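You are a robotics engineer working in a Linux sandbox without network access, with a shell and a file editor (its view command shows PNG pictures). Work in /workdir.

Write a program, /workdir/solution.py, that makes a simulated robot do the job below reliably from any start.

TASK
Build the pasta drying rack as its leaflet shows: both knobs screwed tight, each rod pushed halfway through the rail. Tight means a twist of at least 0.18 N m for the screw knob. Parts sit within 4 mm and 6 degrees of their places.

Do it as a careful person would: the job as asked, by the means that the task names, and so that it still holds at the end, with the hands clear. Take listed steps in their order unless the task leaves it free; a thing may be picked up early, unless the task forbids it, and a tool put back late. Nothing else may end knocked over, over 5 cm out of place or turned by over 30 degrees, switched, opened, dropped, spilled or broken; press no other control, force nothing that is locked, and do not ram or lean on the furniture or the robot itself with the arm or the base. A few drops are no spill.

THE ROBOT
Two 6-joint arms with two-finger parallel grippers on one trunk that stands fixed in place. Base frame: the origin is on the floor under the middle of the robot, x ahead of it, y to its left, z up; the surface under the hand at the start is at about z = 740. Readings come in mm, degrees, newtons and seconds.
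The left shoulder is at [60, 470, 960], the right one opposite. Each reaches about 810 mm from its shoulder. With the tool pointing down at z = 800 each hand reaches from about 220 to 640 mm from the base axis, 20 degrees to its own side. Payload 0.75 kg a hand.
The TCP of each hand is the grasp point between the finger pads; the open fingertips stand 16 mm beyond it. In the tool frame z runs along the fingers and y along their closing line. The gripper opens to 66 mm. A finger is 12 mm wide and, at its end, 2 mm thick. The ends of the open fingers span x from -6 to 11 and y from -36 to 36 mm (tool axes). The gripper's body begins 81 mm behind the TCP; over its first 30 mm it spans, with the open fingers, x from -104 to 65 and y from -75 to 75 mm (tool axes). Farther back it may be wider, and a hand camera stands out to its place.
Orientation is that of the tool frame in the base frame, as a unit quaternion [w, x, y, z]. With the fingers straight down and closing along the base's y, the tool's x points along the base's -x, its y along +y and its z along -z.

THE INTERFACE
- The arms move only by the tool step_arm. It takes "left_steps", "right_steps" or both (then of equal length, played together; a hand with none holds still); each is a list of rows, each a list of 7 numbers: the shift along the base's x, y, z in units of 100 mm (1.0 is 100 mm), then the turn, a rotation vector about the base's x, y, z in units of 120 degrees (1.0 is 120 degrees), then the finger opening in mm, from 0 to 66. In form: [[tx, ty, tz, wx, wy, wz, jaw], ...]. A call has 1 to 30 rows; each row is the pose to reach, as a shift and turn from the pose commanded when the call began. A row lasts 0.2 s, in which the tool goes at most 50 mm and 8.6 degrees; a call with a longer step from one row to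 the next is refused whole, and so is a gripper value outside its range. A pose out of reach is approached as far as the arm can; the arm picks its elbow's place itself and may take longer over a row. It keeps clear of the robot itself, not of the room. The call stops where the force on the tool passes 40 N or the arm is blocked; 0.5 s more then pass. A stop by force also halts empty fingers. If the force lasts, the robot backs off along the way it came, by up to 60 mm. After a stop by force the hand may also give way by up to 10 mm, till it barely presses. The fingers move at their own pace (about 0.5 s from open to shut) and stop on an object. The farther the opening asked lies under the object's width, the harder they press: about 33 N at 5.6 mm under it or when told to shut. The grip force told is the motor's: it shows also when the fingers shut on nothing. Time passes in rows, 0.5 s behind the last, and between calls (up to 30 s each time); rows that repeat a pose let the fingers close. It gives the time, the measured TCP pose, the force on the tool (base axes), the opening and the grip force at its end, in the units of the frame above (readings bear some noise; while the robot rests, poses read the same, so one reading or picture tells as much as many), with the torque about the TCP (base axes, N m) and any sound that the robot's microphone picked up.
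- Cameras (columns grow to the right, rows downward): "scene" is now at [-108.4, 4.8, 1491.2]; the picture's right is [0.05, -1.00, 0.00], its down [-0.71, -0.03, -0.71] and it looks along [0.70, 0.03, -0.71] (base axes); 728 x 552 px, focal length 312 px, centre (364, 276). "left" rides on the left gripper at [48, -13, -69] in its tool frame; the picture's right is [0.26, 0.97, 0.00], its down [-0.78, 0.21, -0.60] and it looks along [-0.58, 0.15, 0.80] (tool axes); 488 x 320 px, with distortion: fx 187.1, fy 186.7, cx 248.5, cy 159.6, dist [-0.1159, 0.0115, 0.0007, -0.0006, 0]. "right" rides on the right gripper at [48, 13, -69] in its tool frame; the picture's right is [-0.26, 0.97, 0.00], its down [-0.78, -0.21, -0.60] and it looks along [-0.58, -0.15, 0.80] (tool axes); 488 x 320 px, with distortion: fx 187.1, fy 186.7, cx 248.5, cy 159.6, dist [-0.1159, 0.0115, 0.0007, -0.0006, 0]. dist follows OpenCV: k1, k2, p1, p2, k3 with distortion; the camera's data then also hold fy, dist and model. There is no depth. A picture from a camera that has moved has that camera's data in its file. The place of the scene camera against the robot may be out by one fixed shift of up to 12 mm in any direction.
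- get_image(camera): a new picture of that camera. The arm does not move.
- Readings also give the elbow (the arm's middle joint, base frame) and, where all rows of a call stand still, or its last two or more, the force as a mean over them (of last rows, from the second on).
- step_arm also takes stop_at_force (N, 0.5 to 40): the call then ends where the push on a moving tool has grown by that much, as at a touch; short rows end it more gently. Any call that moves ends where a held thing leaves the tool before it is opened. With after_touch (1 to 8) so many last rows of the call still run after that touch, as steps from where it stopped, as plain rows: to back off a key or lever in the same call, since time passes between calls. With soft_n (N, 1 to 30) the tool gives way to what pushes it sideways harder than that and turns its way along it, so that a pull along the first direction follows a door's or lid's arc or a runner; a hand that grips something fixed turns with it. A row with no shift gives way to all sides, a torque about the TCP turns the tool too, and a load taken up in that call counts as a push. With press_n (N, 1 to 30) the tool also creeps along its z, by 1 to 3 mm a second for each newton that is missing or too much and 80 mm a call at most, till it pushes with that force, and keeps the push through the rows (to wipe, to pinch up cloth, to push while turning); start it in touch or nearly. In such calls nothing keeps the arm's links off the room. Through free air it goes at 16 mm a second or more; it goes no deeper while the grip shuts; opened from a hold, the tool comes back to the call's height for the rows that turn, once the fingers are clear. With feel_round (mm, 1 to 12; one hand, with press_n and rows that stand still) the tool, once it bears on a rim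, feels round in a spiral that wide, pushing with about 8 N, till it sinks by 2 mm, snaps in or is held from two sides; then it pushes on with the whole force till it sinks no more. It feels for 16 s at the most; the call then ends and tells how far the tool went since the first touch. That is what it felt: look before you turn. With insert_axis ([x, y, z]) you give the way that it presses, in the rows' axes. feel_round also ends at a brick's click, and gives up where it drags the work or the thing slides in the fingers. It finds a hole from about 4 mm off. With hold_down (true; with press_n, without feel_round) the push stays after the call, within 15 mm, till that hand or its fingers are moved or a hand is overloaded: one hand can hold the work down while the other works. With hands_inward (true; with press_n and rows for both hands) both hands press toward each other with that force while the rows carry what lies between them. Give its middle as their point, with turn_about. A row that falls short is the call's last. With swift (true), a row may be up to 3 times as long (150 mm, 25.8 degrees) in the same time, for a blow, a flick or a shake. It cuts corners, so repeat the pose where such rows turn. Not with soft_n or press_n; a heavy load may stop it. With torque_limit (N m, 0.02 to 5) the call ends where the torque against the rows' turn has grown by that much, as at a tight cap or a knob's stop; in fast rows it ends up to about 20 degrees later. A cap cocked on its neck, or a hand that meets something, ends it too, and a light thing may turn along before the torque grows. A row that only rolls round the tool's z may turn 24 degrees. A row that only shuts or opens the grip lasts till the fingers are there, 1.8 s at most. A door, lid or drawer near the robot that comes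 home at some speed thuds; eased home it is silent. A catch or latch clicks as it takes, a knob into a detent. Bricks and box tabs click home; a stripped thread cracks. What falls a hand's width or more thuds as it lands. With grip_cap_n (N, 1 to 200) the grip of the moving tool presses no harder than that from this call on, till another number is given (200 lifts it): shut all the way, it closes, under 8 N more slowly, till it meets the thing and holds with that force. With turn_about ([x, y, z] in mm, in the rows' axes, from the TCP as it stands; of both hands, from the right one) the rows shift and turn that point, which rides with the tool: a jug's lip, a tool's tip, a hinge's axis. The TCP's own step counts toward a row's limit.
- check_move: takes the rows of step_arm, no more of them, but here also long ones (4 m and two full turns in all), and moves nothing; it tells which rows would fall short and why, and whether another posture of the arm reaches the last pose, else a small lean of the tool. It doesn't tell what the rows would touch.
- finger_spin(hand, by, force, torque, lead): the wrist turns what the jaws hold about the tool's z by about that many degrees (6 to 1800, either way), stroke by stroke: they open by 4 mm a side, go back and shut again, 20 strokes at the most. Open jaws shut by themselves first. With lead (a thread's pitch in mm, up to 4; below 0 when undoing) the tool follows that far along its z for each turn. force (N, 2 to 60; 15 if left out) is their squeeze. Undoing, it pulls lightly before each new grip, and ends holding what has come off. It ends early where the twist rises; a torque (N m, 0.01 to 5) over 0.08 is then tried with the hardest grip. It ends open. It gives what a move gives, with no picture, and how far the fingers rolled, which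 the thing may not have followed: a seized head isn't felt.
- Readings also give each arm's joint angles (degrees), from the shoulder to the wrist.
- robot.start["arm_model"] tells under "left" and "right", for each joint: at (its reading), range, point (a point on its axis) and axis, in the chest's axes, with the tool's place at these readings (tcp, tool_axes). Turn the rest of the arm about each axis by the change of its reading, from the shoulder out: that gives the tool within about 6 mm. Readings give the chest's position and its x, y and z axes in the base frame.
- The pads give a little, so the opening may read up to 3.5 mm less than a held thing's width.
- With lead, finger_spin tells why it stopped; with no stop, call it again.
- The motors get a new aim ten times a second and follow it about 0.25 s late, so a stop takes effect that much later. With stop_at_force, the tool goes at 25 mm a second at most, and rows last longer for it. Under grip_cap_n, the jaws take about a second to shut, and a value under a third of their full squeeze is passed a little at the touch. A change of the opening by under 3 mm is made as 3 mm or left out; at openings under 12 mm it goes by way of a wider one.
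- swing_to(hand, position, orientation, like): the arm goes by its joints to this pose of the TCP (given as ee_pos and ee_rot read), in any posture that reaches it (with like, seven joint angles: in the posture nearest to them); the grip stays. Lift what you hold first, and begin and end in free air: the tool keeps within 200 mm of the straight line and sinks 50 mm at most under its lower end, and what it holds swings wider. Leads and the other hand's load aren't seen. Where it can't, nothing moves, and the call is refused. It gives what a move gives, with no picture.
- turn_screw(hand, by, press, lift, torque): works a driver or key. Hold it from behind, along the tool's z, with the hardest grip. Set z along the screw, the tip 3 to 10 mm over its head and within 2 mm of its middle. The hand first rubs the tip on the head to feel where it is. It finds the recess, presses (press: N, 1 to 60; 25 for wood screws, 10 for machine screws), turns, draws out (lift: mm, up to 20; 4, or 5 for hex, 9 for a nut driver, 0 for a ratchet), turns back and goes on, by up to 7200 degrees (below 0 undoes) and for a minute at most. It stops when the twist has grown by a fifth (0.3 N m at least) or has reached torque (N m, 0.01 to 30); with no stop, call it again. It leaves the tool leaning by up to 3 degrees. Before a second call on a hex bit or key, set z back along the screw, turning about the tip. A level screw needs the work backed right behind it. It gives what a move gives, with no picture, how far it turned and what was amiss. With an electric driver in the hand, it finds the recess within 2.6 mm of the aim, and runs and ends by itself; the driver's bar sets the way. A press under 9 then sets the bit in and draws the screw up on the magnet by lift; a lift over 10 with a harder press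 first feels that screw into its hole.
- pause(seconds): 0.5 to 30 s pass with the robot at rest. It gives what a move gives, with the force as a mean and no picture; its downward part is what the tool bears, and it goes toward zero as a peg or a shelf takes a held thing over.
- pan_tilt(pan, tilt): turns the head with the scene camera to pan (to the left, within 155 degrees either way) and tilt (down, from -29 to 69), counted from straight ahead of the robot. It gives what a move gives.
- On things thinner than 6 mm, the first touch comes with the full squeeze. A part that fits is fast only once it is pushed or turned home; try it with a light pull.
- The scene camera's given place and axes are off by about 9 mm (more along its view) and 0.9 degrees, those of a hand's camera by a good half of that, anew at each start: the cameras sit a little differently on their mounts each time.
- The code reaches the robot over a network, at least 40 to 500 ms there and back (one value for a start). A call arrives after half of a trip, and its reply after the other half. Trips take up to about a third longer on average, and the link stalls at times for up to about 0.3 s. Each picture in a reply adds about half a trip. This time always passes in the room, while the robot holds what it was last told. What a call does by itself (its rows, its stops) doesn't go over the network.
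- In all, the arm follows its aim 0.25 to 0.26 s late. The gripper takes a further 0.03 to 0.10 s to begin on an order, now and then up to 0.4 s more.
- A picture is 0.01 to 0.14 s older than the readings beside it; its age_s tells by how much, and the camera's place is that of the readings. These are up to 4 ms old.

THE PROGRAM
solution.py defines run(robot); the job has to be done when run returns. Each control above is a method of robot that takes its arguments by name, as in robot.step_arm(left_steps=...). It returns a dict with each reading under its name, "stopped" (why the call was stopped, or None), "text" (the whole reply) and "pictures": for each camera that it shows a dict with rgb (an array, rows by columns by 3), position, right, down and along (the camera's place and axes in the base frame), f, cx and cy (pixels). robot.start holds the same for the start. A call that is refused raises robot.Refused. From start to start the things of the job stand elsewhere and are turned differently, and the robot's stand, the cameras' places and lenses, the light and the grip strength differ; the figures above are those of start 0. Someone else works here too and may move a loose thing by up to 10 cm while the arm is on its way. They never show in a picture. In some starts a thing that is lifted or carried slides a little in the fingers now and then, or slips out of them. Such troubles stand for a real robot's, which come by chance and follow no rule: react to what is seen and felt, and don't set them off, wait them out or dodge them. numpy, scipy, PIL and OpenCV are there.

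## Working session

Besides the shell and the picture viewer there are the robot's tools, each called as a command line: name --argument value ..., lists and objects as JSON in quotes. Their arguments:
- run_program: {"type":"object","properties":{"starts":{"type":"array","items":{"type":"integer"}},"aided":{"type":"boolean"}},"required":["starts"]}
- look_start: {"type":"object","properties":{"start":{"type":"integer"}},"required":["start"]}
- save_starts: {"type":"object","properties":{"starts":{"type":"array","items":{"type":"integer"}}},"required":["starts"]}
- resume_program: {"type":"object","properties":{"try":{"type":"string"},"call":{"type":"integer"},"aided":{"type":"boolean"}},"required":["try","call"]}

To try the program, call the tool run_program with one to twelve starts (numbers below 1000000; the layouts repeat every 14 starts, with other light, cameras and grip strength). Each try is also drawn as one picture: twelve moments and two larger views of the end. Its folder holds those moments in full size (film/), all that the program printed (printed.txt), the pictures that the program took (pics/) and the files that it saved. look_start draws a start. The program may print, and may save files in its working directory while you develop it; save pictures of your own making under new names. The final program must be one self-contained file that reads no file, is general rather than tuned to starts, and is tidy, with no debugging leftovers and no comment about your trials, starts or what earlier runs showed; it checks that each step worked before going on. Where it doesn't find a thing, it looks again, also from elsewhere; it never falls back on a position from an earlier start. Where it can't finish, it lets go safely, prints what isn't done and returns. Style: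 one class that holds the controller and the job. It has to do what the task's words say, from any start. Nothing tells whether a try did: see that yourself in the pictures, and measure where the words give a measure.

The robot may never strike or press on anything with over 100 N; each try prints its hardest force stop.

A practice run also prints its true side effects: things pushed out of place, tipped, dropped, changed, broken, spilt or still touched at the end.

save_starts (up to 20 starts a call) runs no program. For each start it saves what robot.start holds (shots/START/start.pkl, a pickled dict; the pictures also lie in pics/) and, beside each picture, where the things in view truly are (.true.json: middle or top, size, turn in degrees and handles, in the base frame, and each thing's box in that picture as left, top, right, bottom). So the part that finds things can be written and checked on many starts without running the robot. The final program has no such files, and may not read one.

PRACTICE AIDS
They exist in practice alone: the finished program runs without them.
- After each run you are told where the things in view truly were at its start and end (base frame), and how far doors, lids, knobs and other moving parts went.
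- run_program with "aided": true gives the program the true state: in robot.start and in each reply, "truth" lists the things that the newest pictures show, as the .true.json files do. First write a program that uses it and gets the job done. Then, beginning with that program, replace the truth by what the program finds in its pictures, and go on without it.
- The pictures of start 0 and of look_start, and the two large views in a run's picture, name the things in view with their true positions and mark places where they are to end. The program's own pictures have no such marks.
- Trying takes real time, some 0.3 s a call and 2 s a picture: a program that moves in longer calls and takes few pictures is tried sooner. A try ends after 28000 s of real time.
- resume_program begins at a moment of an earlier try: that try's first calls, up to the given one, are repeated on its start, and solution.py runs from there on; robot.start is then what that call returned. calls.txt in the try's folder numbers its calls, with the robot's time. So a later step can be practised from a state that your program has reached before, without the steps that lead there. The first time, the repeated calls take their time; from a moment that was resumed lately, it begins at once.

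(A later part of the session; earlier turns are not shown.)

```bash
cd /workdir; cat src/b_see.py
```

```text
class PastaRack:
    """The controller and the job."""

    def __init__(self, robot):
        self.robot = robot
        self.rng = np.random.default_rng(0)
        self.nodes, self.P = {}, np.zeros((0, 0))
        self.white, self.fixtures = {}, {"platform": PLATFORM}
        self.aim, self.jaw = {}, {hand: OPEN for hand in HANDS}
        self.heading = {hand: np.ones(6, int) for hand in HANDS}
        self.trim = {hand: np.zeros((2, 6)) for hand in HANDS}
        self.seats, self.tight, self.suspects, self.bench, self.unrest = {}, set(), set(), pose(), 0
        self.q, self.opening, self.errors, self.visited = {}, {}, {}, {hand: [HOME] for hand in HANDS}
        for hand in HANDS:
            self.add(hand, hand + " stand", pose(), WOBBLE)
        self.read(robot.start)
        self.lens = {hand: lens_of(robot.start["pictures"][hand], tool_pose(hand, self.q[hand]), 1) for hand in HANDS}
        self.uncalibrate()

    # ------------------------------------------------------------ the filter

    def add(self, name, parent, T, sigma, kind=None):
        """Enters a frame into the filter, or enters it anew, with fresh uncertainty."""
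        if name in self.nodes:
            slot = self.nodes[name].slot
        else:
            slot = slice(len(self.P), len(self.P) + len(sigma))
            self.P = np.pad(self.P, (0, len(sigma)))
        self.P[slot], self.P[:, slot] = 0, 0
        self.P[slot, slot] = np.diag(np.square(sigma)) if np.ndim(sigma) == 1 else sigma
        self.nodes[name] = SimpleNamespace(parent=parent, T=T, slot=slot, kind=kind)
        return self.nodes[name]

    def uncalibrate(self):
        """Takes the arms and cameras to be as they are told, with all the errors that they may have."""
        self.lens.pop("scene", None)
        for hand in HANDS:
            self.add(hand + " stand", None, pose(SHOULDER[hand]), [5, 5, 5, 0.3, 0.3, 0.01])
            self.add(hand + " camera", hand, self.lens[hand].mount, [4, 4, 9, 0.5, 0.5, 0.5])
            self.errors[hand] = self.add(hand + " joints", None, None, JOINT_ERRORS)
            self.errors[hand].value = np.zeros(12)

    def read(self, reply):
        self.reply = reply
        for hand in HANDS:
            w, *xyz = reply[hand + "_ee_rot"]
            told = pose(reply[hand + "_ee_pos"], Rotation.from_quat([*xyz, w]).as_rotvec() / DEG)
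            self.locate(hand, np.delete(np.array(reply[hand + "_joint angles"], float), 2), 0.035, told)
            self.opening[hand] = reply[hand + "_gripper_width"]

    def locate(self, hand, q, sigma, told):
        """Takes in joint angles of some accuracy, refined by the tool's pose as it is told."""
        F = links(hand, q)
        weight = np.array([10, 10, 10, 15, 15, 15])
        J = adjoint(inv(F[6])) @ joint_twists(hand, F) * weight[:, None]
        q = q + np.linalg.solve(J.T @ J + np.eye(6) / sigma**2, J.T @ (twist(inv(F[6]) @ told) * weight))
        node, keep = self.nodes[hand], np.exp(-np.linalg.norm(q - self.q.get(hand, q)) / 80)
        node.T = nudge(keep * twist(node.T))
        self.P[node.slot] *= keep
        self.P[:, node.slot] *= keep
        self.P[node.slot, node.slot] += (1 - keep**2) * np.diag(np.square(WOBBLE))
        self.q[hand] = q

    def true_angles(self, hand, q):
        offset, give = self.errors[hand].value.reshape(2, 6)
        return q + offset + give * loads(hand, q)

    def true_links(self, hand, q):
        stand = self.nodes[hand + " stand"].T @ pose(-SHOULDER[hand])
        F = stand @ links(hand, self.true_angles(hand, q))
        F[..., 6, :, :] = F[..., 6, :, :] @ self.nodes[hand].T
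        return F

    def where(self, name):
        if name is None:
            return np.eye(4)
        if name in HANDS:
            return self.true_links(name, self.q[name])[6]
        return self.where(self.nodes[name].parent) @ self.nodes[name].T

    def sensitivity(self, name):
        """How a frame moves, as a twist in the base frame, with each entry of the state."""
        if name is None:
            return np.zeros((6, len(self.P)))
        node = self.nodes[name]
        G = self.sensitivity(node.parent)
        G[:, node.slot] += adjoint(self.where(name))
        if name in HANDS:
            J = joint_twists(name, self.true_links(name, self.q[name]))
            G[:, self.errors[name].slot] = np.hstack([J, J * loads(name, self.q[name])])
        return G

    def relative(self, name, viewer):
        """A frame's pose in another one, and how that pose moves with the state."""
        T = self.where(name)
        G = adjoint(inv(T)) @ (self.sensitivity(name) - self.sensitivity(viewer))
        return inv(self.where(viewer)) @ T, G

    def doubt(self, name, viewer):
        G = self.relative(name, viewer)[1]
        return G @ self.P @ G.T

    def fuse(self, name, viewer, measured, information, gradient):
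        """Iterated Kalman update with a measurement of one frame's pose in another."""
        total = np.zeros(len(self.P))
        for _ in range(3):
            T, G = self.relative(name, viewer)
            gain = self.P @ G.T @ inv(np.eye(6) + information @ G @ self.P @ G.T)
            step = gain @ (gradient + information @ (G @ total - twist(inv(measured) @ T))) - total
            total += step
            for node in self.nodes.values():
                if node.T is None:
                    node.value += step[node.slot]
                else:
                    node.T = node.T @ nudge(step[node.slot])
        self.P -= gain @ information @ G @ self.P
        self.P = (self.P + self.P.T) / 2

    # ------------------------------------------------------------ seeing

    def parts(self, kind=None):
        return [n for n, node in self.nodes.items() if node.kind and kind in (None, node.kind)]

    def loose(self, kind=None):
        return [n for n in self.parts(kind) if self.nodes[n].parent is None]

    def mounted(self, kind=None):
        return [n for n in self.parts(kind) if self.nodes[n].parent not in (None, *HANDS)]

    def boxes(self, names, grow=0.0):
        return [(T @ pose(centre), np.add(half, grow)) for n in names for T in [self.where(n)]
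                for centre, half in SHAPES[self.nodes[n].kind].boxes]

    def balls(self, hand, q=None, opening=None, load=None):
        """Balls that cover an arm at joint angles q, and those of its load (in the tool frame)."""
        F = self.true_links(hand, self.q[hand] if q is None else q)
        tool = hand_balls(hand, self.opening[hand] if opening is None else opening)
        groups = [(1, np.vstack([chain(0 * X, 300 * Z, 50, 35, 6), [*UPPER_ARM, 50]])), (2, chain(0 * X, 250 * X, 50, 42, 6)),
                  (6, tool if load is None else np.vstack([tool, load]))]
        centres = np.concatenate([carry(F[..., k, :, :], b[:, :3]) for k, b in groups], -2)
        radii = np.concatenate([b[:, 3] for _, b in groups])
        return np.concatenate([centres, np.broadcast_to(radii[:, None], centres[..., :1].shape)], -1)

    def photo(self, camera):
        """A picture, white-balanced on the bare table."""
        picture = self.robot.get_image(camera=camera)["pictures"][camera]
        if camera in HANDS:
            self.locate(camera, self.q[camera], 0.3, camera_pose(picture) @ inv(self.lens[camera].mount))
        elif camera not in self.lens:
            self.lens[camera] = lens_of(picture, pose(), 3)
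            self.add(camera + " camera", None, self.lens[camera].mount, [8, 8, 16, 0.8, 0.8, 0.8])
        self.add("shot", camera + " camera", pose(), SHOT)
        view = SimpleNamespace(camera=camera, lens=self.lens[camera])
        self.refresh(view)
        table = lattice(np.arange(240, 760, 15), np.arange(-400, 500, 15), [TABLE])
        table = carry(inv(view.T), table[~hidden(table, view.T[:3, 3], self.boxes(self.parts(), 10), view.balls)])
        u, v = project(view.lens, table[in_picture(view.lens, table)]).astype(int).T
        if len(u) > 60 or camera not in self.white:
            colours = picture["rgb"][v, u].astype(np.float32)
            self.white[camera] = np.median(colours[colours.sum(1) >= np.median(colours.sum(1))], 0)
        view.image = picture["rgb"] / self.white[camera]
        return view

    def refresh(self, view):
        """Notes where the camera, the arms and the base are for the newest picture."""
        view.T, view.balls = self.where("shot"), np.vstack([self.balls(h) for h in HANDS])
        view.base = self.where("base 1") if "base 1" in self.parts() else None
        view.doubt = self.doubt("shot", None) * (view.base is None)

    def align(self, views):
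        """Shifts earlier pictures by what has been learnt about the base's place since."""
        for view in views:
            if view.base is not None:
                shift = self.where("base 1") @ inv(view.base)
                view.T, view.base, view.balls[:, :3] = shift @ view.T, shift @ view.base, carry(shift, view.balls[:, :3])

    def surroundings(self, but=None):
        """The boxes of the parts, and of the wooden ones, against which wood shows no edge."""
        names = [n for n in self.parts() if n != but]
        return self.boxes(names, 1.5), self.boxes([n for n in names if SHAPES[self.nodes[n].kind].material == WOOD], 0.5)

    def contour(self, view, kind, T, surroundings):
        """The visible outline of a part at pose T, and how its pixels move outward with that pose."""
        shape, seen_from = SHAPES[kind], inv(view.T) @ T
        rows = np.vstack([shape.outline, shape.outline[shape.outline[:, 14] == 0]])
        centre, tangent, face1, face2 = rows[:, :12].reshape(-1, 4, 3).transpose(1, 0, 2)
        sight = unit(inv(seen_from)[:3, 3] - centre)
        out = unit(np.cross(tangent, sight))
        out[len(shape.outline):] *= -1
        flat = rows[:, 14] == 1
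        out[flat] = face2[flat]
        keep = np.minimum((out * face1).sum(1), (out * face2).sum(1)) >= 0
        facing = np.array([(sight * face1).sum(1), (sight * face2).sum(1)])
        keep &= (np.abs(facing).max(0) > 0.1) | ~face1.any(1)
        # Seen at a grazing angle, the slate mirrors the table.
        keep &= (facing.max(0) > 0.25) | (rows[:, 13] != SLATE)
        keep[flat] = facing[0, flat] > 0.25
        points = centre + rows[:, 12:13] * out
        keep &= in_picture(view.lens, carry(seen_from, points))
        own = [(T @ pose(c), np.subtract(half, shape.inset)) for c, half in shape.boxes]
        eye, spots, (solid, wooden) = view.T[:3, 3], carry(T, points[keep]), surroundings
        backed = hidden(spots, 11 * spots - 10 * eye, wooden, view.balls[:0]) & (rows[keep, 13] <= SLATE)
        keep[keep] = ~hidden(spots, eye, solid + own, view.balls) & ~backed
        points, tangent, out = points[keep], tangent[keep], out[keep]
        uv, ahead, beside = (project(view.lens, carry(seen_from, points + d))
                             for d in (0, 0.1 * tangent, 0.1 * out))
        normal = unit((ahead - uv)[:, ::-1] * [1, -1])
        normal *= np.sign((normal * (beside - uv)).sum(1))[:, None]
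        weight = np.minimum(1, 10 * np.linalg.norm(ahead - uv, axis=1))
        moved = project(view.lens, carry(seen_from @ nudge(0.01 * np.eye(6)), points))
        return uv, normal, rows[keep, 13].astype(int), weight, ((moved - uv) * normal).sum(-1).T / 0.01

    @staticmethod
    def temper(view, information, count):
        """A factor that allows for the likeness of neighbouring points' errors, and for the outline's."""
        return inv((1 + count / 50) * view.lens.noise**2 * np.eye(6) + information @ np.diag(np.square(MODEL_ERROR)))

    def fit(self, view, kind, start, doubt, surroundings, x=np.zeros(6), limit=30):
        """Fits a part's outline to a picture, given a pose with this covariance and a first guess."""
        prior, reach, spread = inv(doubt + 1e-6 * np.eye(6)), None, 0
        for _ in range(6):
            T = start @ nudge(x)
            uv, normal, material, weight, J = self.contour(view, kind, T, surroundings)
            if len(uv) < 8:
                return SimpleNamespace(T=start, shown=0, matched=0, share=0, wrong=0, score=0, spread=spread, shift=0)
            first = reach is None
            if first:
                spread = np.sqrt(((J @ doubt) * J).sum(1).max())
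                reach = np.clip(3 * spread, 3, limit)
            found, polarity = edge_candidates(view.image, uv, normal, material, int(reach))
            d = np.zeros(8)
            if first:
                guesses = self.rng.multivariate_normal(np.zeros(6), doubt, int(50 * reach), method="eigh")
                guesses *= min(1, reach / spread / 2.5)
                guesses[0] = 0
                miss = np.abs((guesses @ J.T)[..., None] - found).min(-1)
                score = np.exp(-miss**2 / (0.03 * reach**2 + 1)) @ weight
                d[:6] = guesses[(score - 0.1 * ((guesses @ prior) * guesses).sum(1)).argmax()]
            for k in range(7):
                pick = np.abs(found - (J @ d[:6])[:, None]).argmin(1)[:, None]
                K = np.c_[J, np.ones(len(J)), np.take_along_axis(polarity, pick, 1)]
                offset = np.take_along_axis(found, pick, 1)[:, 0]
                miss = offset - K @ d
                w = np.clip(1 - (miss / max(1.3, 0.45 * reach * 0.8**k))**2, 0, 1)**2 * weight / 0.4**2
                A, b = K.T @ (w[:, None] * K) + np.diag([0] * 6 + [16, 10]), K.T @ (w * offset)
                d = np.linalg.solve(A + np.pad(prior, (0, 2)), b - np.r_[prior @ x, 0, 0])
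            x = x + d[:6]
            if reach <= 3 and not first:
                break
            reach = max(3, reach / 2.5)
        good = np.abs(offset - K @ d) < 1
        across = (J @ d[:6])[:, None, None] + np.array([[-2.0], [2.0]])
        inner, outer = sample(view.image, uv[:, None] + across * normal[:, None]).transpose(1, 0, 2)
        wrong = (~good & (material == SHAPES[kind].material) & ~looks_like(SHAPES[kind].material, inner)
                 & (np.linalg.norm(inner - outer, axis=1) < 0.3 * outer.mean(1)) & (inner.mean(1) > 0.3))
        # The edges' brightness bias is eliminated.
        bias = A[:6, 6:] @ inv(A[6:, 6:])
        A, b = A[:6, :6] - bias @ A[6:, :6], b[:6] - bias @ b[6:]
        temper = self.temper(view, A, good.sum())
        shown = max((good | (material == SHAPES[kind].material)).sum(), 1)
        return SimpleNamespace(T=start @ nudge(x), about=T, information=temper @ A, gradient=temper @ b,
                               shown=shown, matched=good.sum(), share=good.sum() / shown, wrong=wrong.sum() / shown,
                               score=good.sum() - wrong.sum() - 0.5 * x @ prior @ x, spread=spread, shift=np.abs(J @ x).max(),
                               surprise=np.sqrt(x @ prior @ x), uv=uv, good=good, miss=offset - K @ d, bad=wrong, material=material)

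    def track(self, view, names, play):
        """Updates the filter with these parts' outlines in the newest picture.

        For some parts, play holds the covariance of a shift that they may have made, along with
        all that is mounted on them.
        """
        results, shifts = {}, np.zeros_like(self.P)
        for name, covariance in play.items():
            shifts[self.nodes[name].slot, self.nodes[name].slot] = covariance
        for name in names:
            G = self.relative(name, "shot")[1]
            still, doubt = G @ self.P @ G.T, G @ (self.P + shifts) @ G.T
            given = (view, self.nodes[name].kind, self.where(name), doubt, self.surroundings(name))
            fit = self.fit(*given)
            for guess in self.rng.multivariate_normal(np.zeros(6), doubt, int(min(2 * fit.spread, 30)), method="eigh"):
                if fit.share < 0.8 or fit.wrong > 0.04:
                    fit = max(fit, self.fit(*given, guess, 12), key=lambda f: f.score)
            fit.seen = (fit.matched >= 10 + fit.shift / 2 and fit.share > min(0.35 + 0.03 * fit.shift, 0.65)
                        and fit.wrong < 0.12 and fit.surprise < 7)
            if fit.seen:
                pull = fit.gradient + fit.information @ twist(inv(self.where(name)) @ fit.about)
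                stayed, moved = (pull @ S @ np.linalg.solve(M, pull) - np.linalg.slogdet(M)[1]
                                 for S in (still, doubt) for M in [np.eye(6) + fit.information @ S])
                fit.moved = moved > stayed + 3
                if fit.moved:
                    made = shifts * G.any(0)
                    self.P, shifts = self.P + made, shifts - made
                self.fuse(name, "shot", inv(view.T) @ fit.about, fit.information, fit.gradient)
                self.refresh(view)
            results[name] = fit
        return results

    def look(self, camera, names=None, play={}):
        view = self.photo(camera)
        if self.mounted():
            slides = {n: np.diag([9, 0.04, 0.04, 0, 0.2, 0.2]) for n in self.mounted("rod")}
            play = {"base 1": self.resting(self.where("base 1"), 2, spin=1), **slides, **play}
        view.fits = self.track(view, self.parts() if names is None else names, play)
        return view

    def evidence(self, view, material, known):
        """For each pixel, how much it speaks for a part of this material that isn't known yet."""
        eye = view.T[:3, 3]
        far = eye + 2000 * rays(view.lens) @ view.T[:3, :3].T

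        def covered(boxes, balls):
            mask = np.concatenate([hidden(chunk, eye, boxes, balls) for chunk in np.array_split(far, 20)])
            mask = mask.reshape(view.lens.size[::-1] // 2).astype(np.uint8)
            return cv2.resize(mask, tuple(view.lens.size), interpolation=cv2.INTER_NEAREST) > 0

        alike = [n for n in known if SHAPES[self.nodes[n].kind].material != SLATE]
        dark = [] if material == WOOD else [box for n, box in self.fixtures.items() if n.startswith(("platform", "rest"))]
        value = np.where(looks_like(BARE, view.image), -1.5, -0.3)
        value[covered(self.boxes(known, 2), view.balls[:0])] = 0
        value[looks_like(material, view.image)] = 1
        value[covered(self.boxes(alike, 3) + dark, view.balls)] = 0
        return cv2.GaussianBlur(value, (0, 0), 0.7)

    def search(self, kind, views, count, lies):
        """Poses of up to so many parts of a kind that these pictures show and the filter lacks."""
        shape, known = SHAPES[kind], self.parts()
        maps = [self.evidence(view, shape.material, known) for view in views]

        def support(points):
            total = 0
            for view, value in zip(views, maps):
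                local = carry(inv(view.T), points.reshape(-1, 3))
                uv = np.clip(project(view.lens, local).round().astype(int), 0, view.lens.size - 1)
                total = total + value[uv[:, 1], uv[:, 0]] * in_picture(view.lens, local, 0)
            return total.reshape(points.shape[:-1])

        guesses = []
        for lie in lies:
            spots = lattice(np.arange(190, 820, 3), np.arange(-600, 700, 3), [TABLE])
            spots = spots[np.argsort(-support(spots + carry(lie, shape.inside).mean(0)))[:2500]]
            x = np.c_[np.repeat(spots, 12, 0), self.rng.uniform(-180, 180, 12 * len(spots))]
            for spread in (3, 2, 1, 1):
                T = pose(x[:, :3], x[:, 3:] * Z) @ lie
                score = support(carry(T, shape.inside)).mean(1)
                cell = np.round(np.c_[x[:, :2] / 12, x[:, 3] % 180 / 20])
                order = np.argsort(-score)
                best = order[np.sort(np.unique(cell[order], axis=0, return_index=True)[1])[:300]]
                x = np.vstack([x[best], np.repeat(x[best], 20, 0)
                               + spread * self.rng.normal(size=(20 * len(best), 4)) * [1, 1, 0, 1.5]])
            guesses += [(score[k], T[k]) for k in best if score[k] > 0.3]

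        def overlap(A, B, within):
            a, b = carry(A, shape.inside), carry(B, shape.inside)
            return (np.linalg.norm(a[:, None] - b, axis=-1).min(1) < within).mean()

        tried, fitted, sure, around = [], [], [], self.surroundings()
        for _, T in sorted(guesses, key=lambda g: -g[0]):
            if any(overlap(T, other, 8) > 0.4 for other in tried) or any(overlap(T, other, 12) for other in sure):
                continue
            if len(tried) == 6 + 3 * count or len(sure) == count:
                break
            tried.append(T)
            for view in views + views:
                fit = self.fit(view, kind, T, self.resting(T, 2.5), around)
                T = fit.T if fit.share > 0.45 else T
            fits = [self.fit(view, kind, T, self.resting(T, 2.5) + self.leeway(view, T), around) for view in views]
            share, wrong = self.tally(fits)
            if share > 0.7 and wrong < (0.12 if kind == "base" else 0.06):
                fitted.append((sum(1.5 * f.matched - 0.5 * f.shown for f in fits), T))
                sure += [T] * int(share > 0.8 and wrong < 0.02)
        found = []
        for _, T in sorted(fitted, key=lambda g: -g[0]):
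            if len(found) < count and not any(overlap(T, other, 12) for other in found):
                found.append(T)
        return found

    @staticmethod
    def tally(fits):
        """The share of an outline that the best two pictures bear out, and the share that all of them gainsay."""
        best = sorted(fits, key=lambda f: f.matched / (f.shown + 15))[-2:]
        return (sum(f.matched for f in best) / (sum(f.shown for f in best) + 10),
                sum(f.wrong * f.shown for f in fits) / (sum(f.shown for f in fits) + 1))

    @staticmethod
    def leeway(view, T):
        """Covariance of the pose T in a picture whose camera has not been fixed by the base."""
        A = adjoint(inv(T) @ view.T)
        return A @ view.doubt @ A.T

    @staticmethod
    def resting(T, sigma, level=0.05, spin=None):
        """Covariance, in its own frame, of a part that lies on the table at about this pose."""
        turn = np.kron(np.eye(2), T[:3, :3].T)
        return turn @ np.diag(np.square([sigma, sigma, level, level, level, spin or sigma])) @ turn.T
```

```bash
cd /workdir; cat src/d_job.py src/e_base.py
```

```text
    # ------------------------------------------------------------ getting to know the scene

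    def wake_up(self):
        """Lifts both hands and takes them out of the head camera's way."""
        for hand in HANDS:
            self.aim[hand] = tool_pose(hand, self.q[hand])
            rise = np.linspace(0, max(1, 1080 - self.aim[hand][2, 3]), 5)[1:]
            self.send(hand, pose(np.outer(rise, Z)) @ self.aim[hand])
        for hand in HANDS:
            self.swing(hand, HOME)
        self.read(self.robot.pan_tilt(pan=4, tilt=50))

    def swing(self, hand, q):
        """Goes by the joints to a posture; afterwards the commanded pose is known exactly."""
        T = tool_pose(hand, q)
        *xyz, w = Rotation.from_matrix(T[:3, :3]).as_quat().tolist()
        self.read(self.robot.swing_to(hand=hand, position=T[:3, 3].tolist(), orientation=[w, *xyz],
                                      like=np.insert(q, 2, 0).tolist()))
        self.aim[hand] = tool_pose(hand, self.q[hand]) if self.reply["stopped"] else T

    def missing(self, kind):
        return [n for n in (f"{kind} {k + 1}" for k in range(SHAPES[kind].count)) if n not in self.parts()]

    def enter(self, kind, views, lies):
        """Searches pictures, the last one the newest, for the parts of a kind that are still missing."""
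        missing = self.missing(kind)
        for name, T in zip(missing, self.search(kind, views, len(missing), lies) if missing else []):
            if kind == "base" and name in self.nodes:
                T = min(T @ turns(Z, 2), key=lambda option: gap(option, self.nodes[name].T)[1])
            level = 0.5 if kind == "rod" else 0.05
            fit = self.fit(views[-1], kind, T, self.resting(T, 3, level) + self.leeway(views[-1], T), self.surroundings())
            clear = fit.share > 0.6 and fit.matched >= 20
            self.add(name, None, T, self.resting(T, 20 if clear else 5, level), kind)
            if clear:
                self.fuse(name, "shot", inv(views[-1].T) @ fit.about, fit.information, fit.gradient)
                self.refresh(views[-1])

    def forget(self, names):
        """Gives up what is known of parts, and of what is mounted on them, unless that is the base."""
        for name in names:
            self.forget([n for n in self.mounted() if self.nodes[n].parent == name != "base 1"])
            self.nodes[name].kind = None
            self.tight.discard(name)

    def find(self, views, ways):
        """Searches for missing parts, lying in so many ways, till no more turn up."""
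        known = self.parts()
        for kind, shape in SHAPES.items():
            self.align(views)
            self.enter(kind, views, shape.lies[:ways])
            if kind == "rod":
                self.place_rest()
        if self.parts() != known:
            self.find(views, ways)

    def fence(self):
        """Shuts off the room beside and behind the parts, where the wall and the leaflets stand."""
        points = np.vstack([[[500, 480, 0]]] + [carry(self.where(n), SHAPES[self.nodes[n].kind].inside) for n in self.parts()])
        self.fixtures["wall"] = (pose((400, points[:, 1].max() + 290, 1200)), np.array([900, 200, 500]))
        for y in (-500, 500):
            far = points[points[:, 1] * y > -25000, 0].max(initial=600)
            self.fixtures[f"back {y}"] = (pose((far + 255, y, TABLE)), np.array([200, 500, 290]))

    def place_rest(self):
        """Enters the rest that rods lie on, as wide as it may be on either side of them."""
        rods = np.array([T for n in self.loose("rod") for T in [self.where(n)] if T[2, 3] > TABLE + 12])
        if len(rods):
            yaw = np.angle(((rods[:, 0, 0] + 1j * rods[:, 1, 0])**2).sum(), deg=True) / 2
            T = pose([*rods[:, :2, 3].mean(0), TABLE], yaw * Z)
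            across = carry(inv(T), rods[:, :3, 3])[:, 1]
            T, half = T @ pose((across.max() + across.min()) / 2 * Y), max(200 - np.ptp(across) / 2, 110)
            self.fixtures["rest"] = (T, np.array([76, half, 2]))
            for s in (-1, 1):
                self.fixtures[f"rest, comb {s}"] = (T @ pose(70 * s * X), np.array([7, half, 18]))

    def note_clutter(self, views):
        """Enters boxes round whatever else these pictures show on the table."""
        self.fixtures = {n: box for n, box in self.fixtures.items() if not n.startswith("clutter")}
        xs, ys = np.arange(240, 800, 5), np.arange(-650, 550, 5)
        cells, shown, bare = lattice(xs, ys, [TABLE + 8]), 0, 0
        for view in views:
            local = carry(inv(view.T), cells)
            shows = in_picture(view.lens, local) & ~hidden(cells, view.T[:3, 3], self.boxes(self.parts(), 4), view.balls)
            colours = sample(view.image, project(view.lens, local).reshape(len(ys), -1, 2)).reshape(-1, 3)
            shown, bare = shown + shows, bare + (shows & looks_like(BARE, colours))
        taken = (bare < 0.4 * shown) & (shown > 2) & (self.room([])(cells @ [1, 1j, 0]) > 25)
        blobs = cv2.findContours(taken.reshape(len(ys), -1).astype(np.uint8), cv2.RETR_EXTERNAL, cv2.CHAIN_APPROX_NONE)[0]
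        for k, blob in enumerate(blobs):
            if len(blob) > 3:
                centre, size, yaw = cv2.minAreaRect(blob * 5)
                self.fixtures[f"clutter {k}"] = (pose((xs[0] + centre[0], ys[0] + centre[1], TABLE), yaw * Z),
                                                 np.r_[np.array(size) / 2 + 6, 45])

    def tour(self, hand, points, distance, stops, ceiling=0):
        """Looks at points and at the base from postures that differ much, which also calibrates the arm.

        The arm stays above a ceiling, under which things may stand that aren't known yet.
        """
        base = [carry(self.where(n), SHAPES["base"].inside) + 15 * Z for n in self.parts("base")]
        views, count, weights = [], len(points), np.ones(len(points))

        def worth(view):
            novelty = min(self.effort(view.q - np.array(self.visited[hand][-6:])).min(), 2.5)
            return (np.average(view.shows[:count], weights=weights) + 0.02 * view.shows[count:].sum()
                    + 0.2 * novelty - 0.03 * view.effort)

        self.go_home(OTHER[hand])
        self.fixtures["unknown"] = (pose((600, 0, TABLE)), np.array([400, 1000, ceiling]))
        try:
            for _ in range(stops):
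                view = self.visit(hand, self.viewpoints(hand, np.vstack([points] + base), distance, (40, 90), 35), worth)
                if view:
                    weights[view.shows[:count]] *= 0.3
                    self.visited[hand].append(view.q)
                    views.append(self.look(hand))
                    self.enter("base", views[-1:], SHAPES["base"].lies)
            self.go_home(hand)
        finally:
            del self.fixtures["unknown"]
        return views

    def overview(self):
        """Pictures of the whole table from above whatever may stand on it."""
        views = []
        for hand in HANDS:
            self.look(hand, [])
            table = lattice(np.arange(300, 780, 75), SIDE[hand] * np.arange(-30, 500, 75), [TABLE + 40])
            views += self.tour(hand, table, (360, 500), 3, 250)
        return views + [self.look("scene")]

    def inspect(self, names):
        """Pictures of these parts from near by."""
        views = []
        for hand in HANDS:
            mine = [n for n in names if self.where(n)[1, 3] * SIDE[hand] > 0 or self.nodes[n].parent or n == "base 1"]
            if mine:
                points = np.vstack([carry(self.where(n), SHAPES[self.nodes[n].kind].inside[::3]) + 25 * Z for n in mine])
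                views += self.tour(hand, points, (200, 320), min(len(mine) + 1, 3), 190 * bool(self.missing("post")))
        return views

    def prune(self, views):
        """Forgets the parts that these pictures show not to be where they are thought to be."""
        self.align(views)
        for name in self.parts():
            fits = [view.fits[name] for view in views if name in view.fits]
            share, wrong = self.tally(fits)
            if name in self.mounted():
                gone = self.parts("base") and (name in self.suspects or wrong > 0.05) and not self.probe(name, views)
            else:
                gone = sum(fit.shown for fit in fits) > 60 and (wrong > 0.12 or share < 0.55)
            if gone:
                self.forget([name])
        for view in views:
            view.fits = {n: fit for n, fit in view.fits.items() if n in self.parts()}
        self.suspects.clear()

    def probe(self, name, views):
        """Searches for a mounted part all along the way into its seat; tells whether it may be there."""
        seat, kind, around = self.seats[name], self.nodes[name].kind, self.surroundings(name)
        lefts = np.arange(-seat.depth if kind == "rod" else -6, seat.depth, 6)
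        sigma = np.r_[1.5 + 2 * np.abs(seat.way), 1, 1, 1]
        places = seat.T @ pose(np.outer(-lefts, seat.way))
        fits = [[self.fit(view, kind, T, np.diag(sigma**2), around) for view in views] for T in self.where(seat.host) @ places]
        best = max(range(len(fits)), key=lambda k: sum(fit.score for fit in fits[k]))
        share, wrong = self.tally(fits[best])
        if share > 0.6 and gap(places[best], self.nodes[name].T)[0] > 5:
            self.add(name, seat.host, places[best], sigma, kind)
            self.inspect([name])
        return share > 0.6 or wrong < 0.12

    def scan(self):
        """Looks over the table with all cameras, forgets parts that are gone and finds missing ones."""
        self.forget(self.suspects.intersection(self.loose()))
        for attempt in range(4):
            self.fence()
            for hand in HANDS:
                self.go_home(hand)
            if attempt == (0 if self.unrest > 2 else 2):
                self.uncalibrate()
                self.forget(self.loose())
            view = self.look("scene", self.parts("base"))
            self.forget([n for n, fit in view.fits.items() if not fit.seen or fit.share < 0.6])
            self.enter("base", [view], SHAPES["base"].lies)
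            views = self.overview()
            self.prune(views)
            anchored = {view.camera for view in views for n, fit in view.fits.items() if n == "base 1" and fit.seen}
            if not anchored.issuperset(HANDS):
                continue
            known = self.parts()
            for ways in (1, 3):
                self.find(views, ways)
            self.fence()
            self.align(views)
            self.note_clutter(views)
            self.prune(views + self.inspect([n for n in self.parts() if n not in known]))
            if not any(self.missing(kind) for kind in SHAPES):
                return

    # ------------------------------------------------------------ making room for the work

    def room(self, ignore):
        """A function that tells how far places on the table (x + iy) are from anything on it."""
        cells = lattice(np.arange(100, 900, 4), np.arange(-500, 600, 4), [TABLE + 5])
        taken = np.zeros(len(cells), bool)
        for T, half in self.obstacles(None, ignore):
            local = np.abs((cells - T[:3, 3]) @ T[:3, :3])
            taken |= (local < half + 2 + 200 * (np.abs(T[2, :3]) > 0.9)).all(1)
        field = 4 * cv2.distanceTransform((~taken).reshape(275, 200).astype(np.uint8), cv2.DIST_L2, 5)
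        return lambda z: field[np.clip((z.imag + 502) // 4, 0, 274).astype(int),
                               np.clip((z.real - 98) // 4, 0, 199).astype(int)]

    def drag_plans(self, ignore):
        """Ways to drag the base to where both arms can work, the best first.

        A stroke moves one socket; the base follows like a trailer. Each plan is a cost and a list
        of strokes, and each stroke is the socket and the poses (centre, direction) it leads through.
        """
        room, T = self.room(ignore), self.where("base 1")
        posts = np.array([complex(*self.where(n)[:2, 3]) for n in self.loose("post")])
        discs = np.array([-100, -50, 0, 50, 100, 145 + 45j, 145 - 45j, -145 + 45j, -145 - 45j])
        radii = np.array([58] * 5 + [12] * 4)
        ends = np.repeat([-1, 1], 16)[:, None]
        pull = np.tile(np.exp(2j * np.pi * (np.arange(16) + 1e-4) / 16), 2)[:, None]
        bend = ends * pull.imag / (SOCKET_X + TRAIL)
        spin = np.exp(1j * bend * np.arange(20, 221, 20))
        shift = (pull.real / (1j * bend) + ends * TRAIL) * (spin - 1)

        def space(z, u):
            return (room(z[..., None] + u[..., None] * discs) - radii).min(-1)

        def unfit(z, u):
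            skew = np.angle(-u * u, deg=True) / 2 - BENCH_SKEW
            return (((z - BENCH).real / 20)**2 + ((z - BENCH).imag / 25)**2 + (skew / 7)**2
                    + (np.maximum(35 - space(z, u), 0) / 15)**2)

        z, u = np.array([complex(*T[:2, 3])]), np.array([complex(*T[:2, 0])])
        cost, trails, plans = np.zeros(1), [[]], [(unfit(z, u)[0], [])]
        for _ in range(6):
            zs, us = z[:, None, None] + u[:, None, None] * shift, u[:, None, None] * spin
            free = space(zs, us) > np.minimum(space(z, u) - 3, 14)[:, None, None]
            sockets = np.concatenate([zs[..., :1] * 0 + (z[:, None, None] + u[:, None, None] * ends * SOCKET_X),
                                      zs + us * ends * SOCKET_X], -1)
            roomy = (np.abs(sockets[..., None] - posts) > 90).all(-1)
            near = [np.cumprod(roomy & (np.abs(sockets - complex(*SHOULDER[h][:2])) < 700), -1) for h in HANDS]
            options = np.argwhere(np.cumprod(free, -1) * np.maximum(*near)[..., 1:])
            i, j, k = options.T
            spent = cost[i] + 2 + (k + 1) * (0.05 + 0.15 * np.maximum(-ends * pull.real, 0)[j, 0])
            z, u = zs[i, j, k], us[i, j, k]
            total = spent + unfit(z, u)
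            order = np.argsort(total)
            cell = z.real // 16 + 100 * (z.imag // 16) + 1e4 * (np.angle(u * u, deg=True) // 14)
            first = np.sort(np.unique(cell[order], return_index=True)[1])
            keep = order[np.r_[first[:300], self.rng.permutation(first[300:])[:900]].astype(int)]
            trails = [trails[a] + [(ends[b, 0], zs[a, b, :c + 1].copy(), us[a, b, :c + 1].copy())]
                      for a, b, c in options[keep]]
            plans += zip(total[keep], trails[:60])
            z, u, cost = z[keep], u[keep], spent[keep]
            if not len(keep) or cost.min() + 2 > min(plan[0] for plan in plans):
                break
        return sorted(plans, key=lambda plan: plan[0])
```

```bash
cd /workdir; cat src/f_hand.py
```

```text
    # ------------------------------------------------------------ handling parts

    def choose(self, name, hands, hold, places, stand_off, place_costs=0.0):
        """The best hand, grip and place for taking a part to one of these places, or None."""
        options, tools = [], self.where(name) @ hold.grips
        for hand in hands:
            pick = 1 + tools[:, 2, 2] + sum(self.strain(hand, tools @ pose(-back * Z), hold.opening) for back in (0, 40))
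            pick += self.rng.uniform(0, self.unrest, len(pick))
            good = np.argsort(pick)[:np.isfinite(pick).sum()]
            good = np.r_[good[:15], self.rng.permutation(good[15:])[:45]]
            ends = places[:, None] @ hold.grips[good]
            total = pick[good] + np.reshape(place_costs, (-1, 1))
            total = total + sum(self.strain(hand, T, hold.opening, [name]) for T in (ends, pose(stand_off) @ ends))
            if np.isfinite(total).any():
                place, k = np.unravel_index(total.argmin(), total.shape)
                options.append(SimpleNamespace(cost=total.min(), name=name, hand=hand, hold=hold,
                                               grip=hold.grips[good[k]], place=place))
        return cheapest(options)

    def landmarks(self, name):
        """The parts that fix the camera's pose, and last the one that is looked for."""
        return [n for n in self.parts() if n != name and self.nodes[n].kind in ("base", "rail", "post")
                and self.nodes[n].parent not in HANDS] + [name]

    def sight(self, hand, name, slack):
        """Looks at a part that the hand is near, and which may have been shifted by about so much."""
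        play = self.resting(self.where(name), slack, spin=slack * (3 if name.startswith("post") else 1))
        if not self.look(hand, self.landmarks(name), {name: play}).fits[name].seen:
            self.suspects.add(name)
            raise Setback(f"the {name} is not where it was")

    def take(self, plan):
        """Closes the hand on a part, after two looks at it from near by; returns the grip made."""
        name, hand = plan.name, plan.hand

        def goal(back):
            T = self.where(name) @ plan.grip
            tips = carry(T, lattice((-6, 11), (-plan.hold.opening / 2, plan.hold.opening / 2), [16]))
            return pose(max(TABLE + 0.5 - tips[:, 2].min(), 0) * Z) @ T @ pose(-back * Z)

        self.jaw[hand] = OPEN
        hovers = np.array([goal(back) for back in (80, 60, 40)])
        self.travel(hand, self.reach(hand, hovers[(self.strain(hand, hovers, OPEN) + [0, 1, 2]).argmin()]))
        self.sight(hand, name, 3)
        self.jaw[hand] = plan.hold.opening
        self.glide(hand, goal(32), 20)
        self.sight(hand, name, 2)
        self.glide(hand, goal(16))
        self.settle(hand, goal(16), (1.2, 1.2, 4))
        if not self.glide(hand, goal(0), 6):
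            raise Setback(f"the hand met something on its way to the {name}")
        self.settle(hand, goal(0), (1.5, 1.5, 2))
        self.set_jaw(hand, 0)
        if not self.grips(hand, plan.hold):
            self.suspects.add(name)
            raise Setback(f"the hand missed the {name}")
        return plan.grip @ nudge(twist(inv(self.where(name) @ plan.grip) @ self.where(hand)) * [1, 0, 1, 0, 1, 0])

    def grips(self, hand, hold):
        return abs(self.opening[hand] - hold.width + 1) < 4

    def grasp(self, plan):
        """Takes a part, which from now on goes with the hand."""
        self.add(plan.name, plan.hand, inv(self.take(plan)), np.zeros(6), self.nodes[plan.name].kind)
        slot = self.nodes[plan.name].slot
        self.P[slot, slot] = self.slip(plan.name, 1.5)

    def fetch(self, plan):
        """Takes a part and lifts it."""
        self.grasp(plan)
        self.glide(plan.hand, pose(15 * Z) @ self.where(plan.hand), 6)
        self.glide(plan.hand, pose(35 * Z) @ self.where(plan.hand), 15)
        self.check_grip(plan.name, [plan.hand])

    def slip(self, name, size):
        """Covariance of a part's slip between the pads."""
        A = adjoint(inv(self.nodes[name].T) @ pose(PAD))
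        return A @ np.diag(np.square(np.array([1, 0.2, 1, 0.4, 1.5, 0.4]) * size)) @ A.T

    def check_grip(self, name, cameras):
        """Sees how a part now sits in the fingers; returns the other parts that were seen, too."""
        node, seen, missed = self.nodes[name], set(), False
        if self.opening[node.parent] < 2.5:
            raise Setback(f"the {name} has slipped out")
        for camera in cameras:
            view = self.look(camera, self.landmarks(name), {name: self.slip(name, 2.5)})
            if not view.fits[name].seen:
                view.fits.update(self.track(view, [name], {name: self.slip(name, 7)}))
            seen |= {n for n, fit in view.fits.items() if fit.seen}
            missed |= view.fits[name].wrong > 0.25
        if name not in seen and (missed or len(cameras) > 1):
            raise Setback(f"the {name} has shifted in the fingers")
        return seen

    def let_go(self, hand, opening, back=45):
        self.set_jaw(hand, opening)
        self.glide(hand, self.where(hand) @ pose(-20 * Z), 7)
        self.glide(hand, self.where(hand) @ pose((20 - back) * Z), 15)

    def set_down(self, name, place):
        """Stands the held part on the table."""
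        node = self.nodes[name]
        hand = node.parent

        def goal(height):
            return pose(height * Z) @ place @ inv(node.T)

        self.travel(hand, self.reach(hand, goal(45)))
        self.look(hand, self.landmarks(name), {name: self.slip(name, 3)})
        self.glide(hand, goal(10))
        self.glide(hand, goal(-1.5), 4, push=-1.0 * Z)
        T = pose([*self.where(name)[:2, 3] - place[:2, 3], 0]) @ place
        self.add(name, None, T, self.resting(T, 2), node.kind)
        self.let_go(hand, min(max(self.opening[hand] + 22, 36), OPEN), 60)
        self.sight(hand, name, 1)

    def free_places(self, name, wish, lie):
        """Free places on the table for a part, and their costs, of which wish gives a share."""
        kind, room, n = self.nodes[name].kind, self.room([name]), 3000
        spots = self.rng.uniform([240, -450, TABLE], [620, 450, TABLE], (n, 3))
        yaws, spins = self.rng.uniform(-180, 180, (2, n, 1))
        places = pose(spots, yaws * Z) @ lie @ pose(turn=spins * SHAPES[kind].axis)
        free = room(carry(places, SHAPES[kind].inside) @ [1, 1j, 0]).min(1)
        way = np.linalg.norm(spots - self.where(name)[:3, 3], axis=1)
        costs = wish(places) + 2 * np.maximum(1 - free / 90, 0) + way / 600 + 100 * (free < 25)
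        best = np.argsort(costs)[:120]
        return places[best], costs[best]

    def relocate(self, name, wish):
        """Moves a part to a free spot of the table; wish gives a cost for each place."""
        shape = SHAPES[self.nodes[name].kind]
        for lie in shape.stands:
            places, costs = self.free_places(name, wish, lie)
            plan = cheapest(self.choose(name, HANDS, hold, places, 45 * Z, costs) for hold in shape.holds)
            if plan:
                self.fetch(plan)
                return self.set_down(name, places[plan.place])
        raise Setback(f"the {name} is out of reach")

    def put_down(self, name):
        """Puts a held part on the table, wherever the hand can."""
        node = self.nodes[name]
        hand = node.parent
        for lie in SHAPES[node.kind].stands + SHAPES[node.kind].lies:
            places, costs = self.free_places(name, lambda places: self.within_reach([hand], places), lie)
            costs += sum(self.strain(hand, pose(height * Z) @ places @ inv(node.T), OPEN) for height in (6, 45))
            if np.isfinite(costs).any():
                return self.set_down(name, places[costs.argmin()])
        raise Setback(f"there is no place for the {name}")

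    @staticmethod
    def within_reach(hands, places):
        """A cost for places, by how far they lie from the best ground of all these hands."""
        return np.max([((np.linalg.norm(places[:, :2, 3] - SHOULDER[h][:2], axis=1) - 450) / 90)**2 for h in hands], 0)

    def drag(self, end, centres, directions):
        """Drags the base through these poses by one socket; tells whether a hand can do that."""
        hold, rack, options = SHAPES["base"].holds[0], ["base 1"] + self.mounted(), []
        track = pose(np.c_[centres.real, centres.imag, np.full(len(centres), TABLE)],
                     np.outer(np.angle(directions, deg=True), Z))
        grips = pose(end * SOCKET_X * X) @ hold.grips
        for hand in HANDS:
            tools = self.where("base 1") @ grips
            cost = 1 + tools[:, 2, 2] + sum(self.strain(hand, tools @ pose(-back * Z), hold.opening) for back in (0, 40))
            cost = cost + 2 * self.strain(hand, track[:, None] @ grips, hold.opening, rack).max(0)
            cost[np.abs(np.diff(self.reach(hand, track[:, None] @ grips), axis=0)).max((0, 2), initial=0) > 40] = np.inf
            options.append(SimpleNamespace(cost=cost.min(), name="base 1", hand=hand, hold=hold, grip=grips[cost.argmin()]))
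        plan = cheapest(options)
        if plan.cost == np.inf:
            return False
        hand, grip = plan.hand, self.take(plan)
        path = self.reach(hand, track @ grip)
        self.drive(hand, path[~np.isnan(path[:, 0])], 12, push=0 * Z)
        d = twist(self.where(hand) @ inv(grip))
        T = pose([d[0], d[1], TABLE], d[5] * Z)
        self.add("base 1", None, T, self.resting(T, 5), "base")
        self.let_go(hand, hold.opening, 70)
        self.look("scene", self.landmarks("base 1"))
        self.sight(hand, "base 1", 1)
        return True

    def move_base(self):
        """Drags the base a stroke nearer to where both arms can work, or moves a knob out of its way."""
        rack, knobs = ["base 1"] + self.mounted(), self.loose("knob")
        plans, bold = self.drag_plans(rack), self.drag_plans(rack + knobs)
        if bold[0][0] + 3 < plans[0][0]:
            swept = np.concatenate([np.ravel(z + u * np.linspace(-110, 110, 6)[:, None]) for _, z, u in bold[0][1]]
                                   + [[complex(*self.where("base 1")[:2, 3])]])

            def distance(places):
                return np.abs(places[:, 0, 3, None] + 1j * places[:, 1, 3, None] - swept).min(1)

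            name = min(knobs, key=lambda n: distance(self.where(n)[None])[0])
            return self.relocate(name, lambda places: np.minimum(*(self.within_reach([h], places) for h in HANDS))
                                 + np.maximum(140 - distance(places), 0) / 10)
        for _, strokes in plans[:60]:
            if not strokes:
                break
            if self.drag(*strokes[0]):
                return
        self.bench = self.where("base 1")
```

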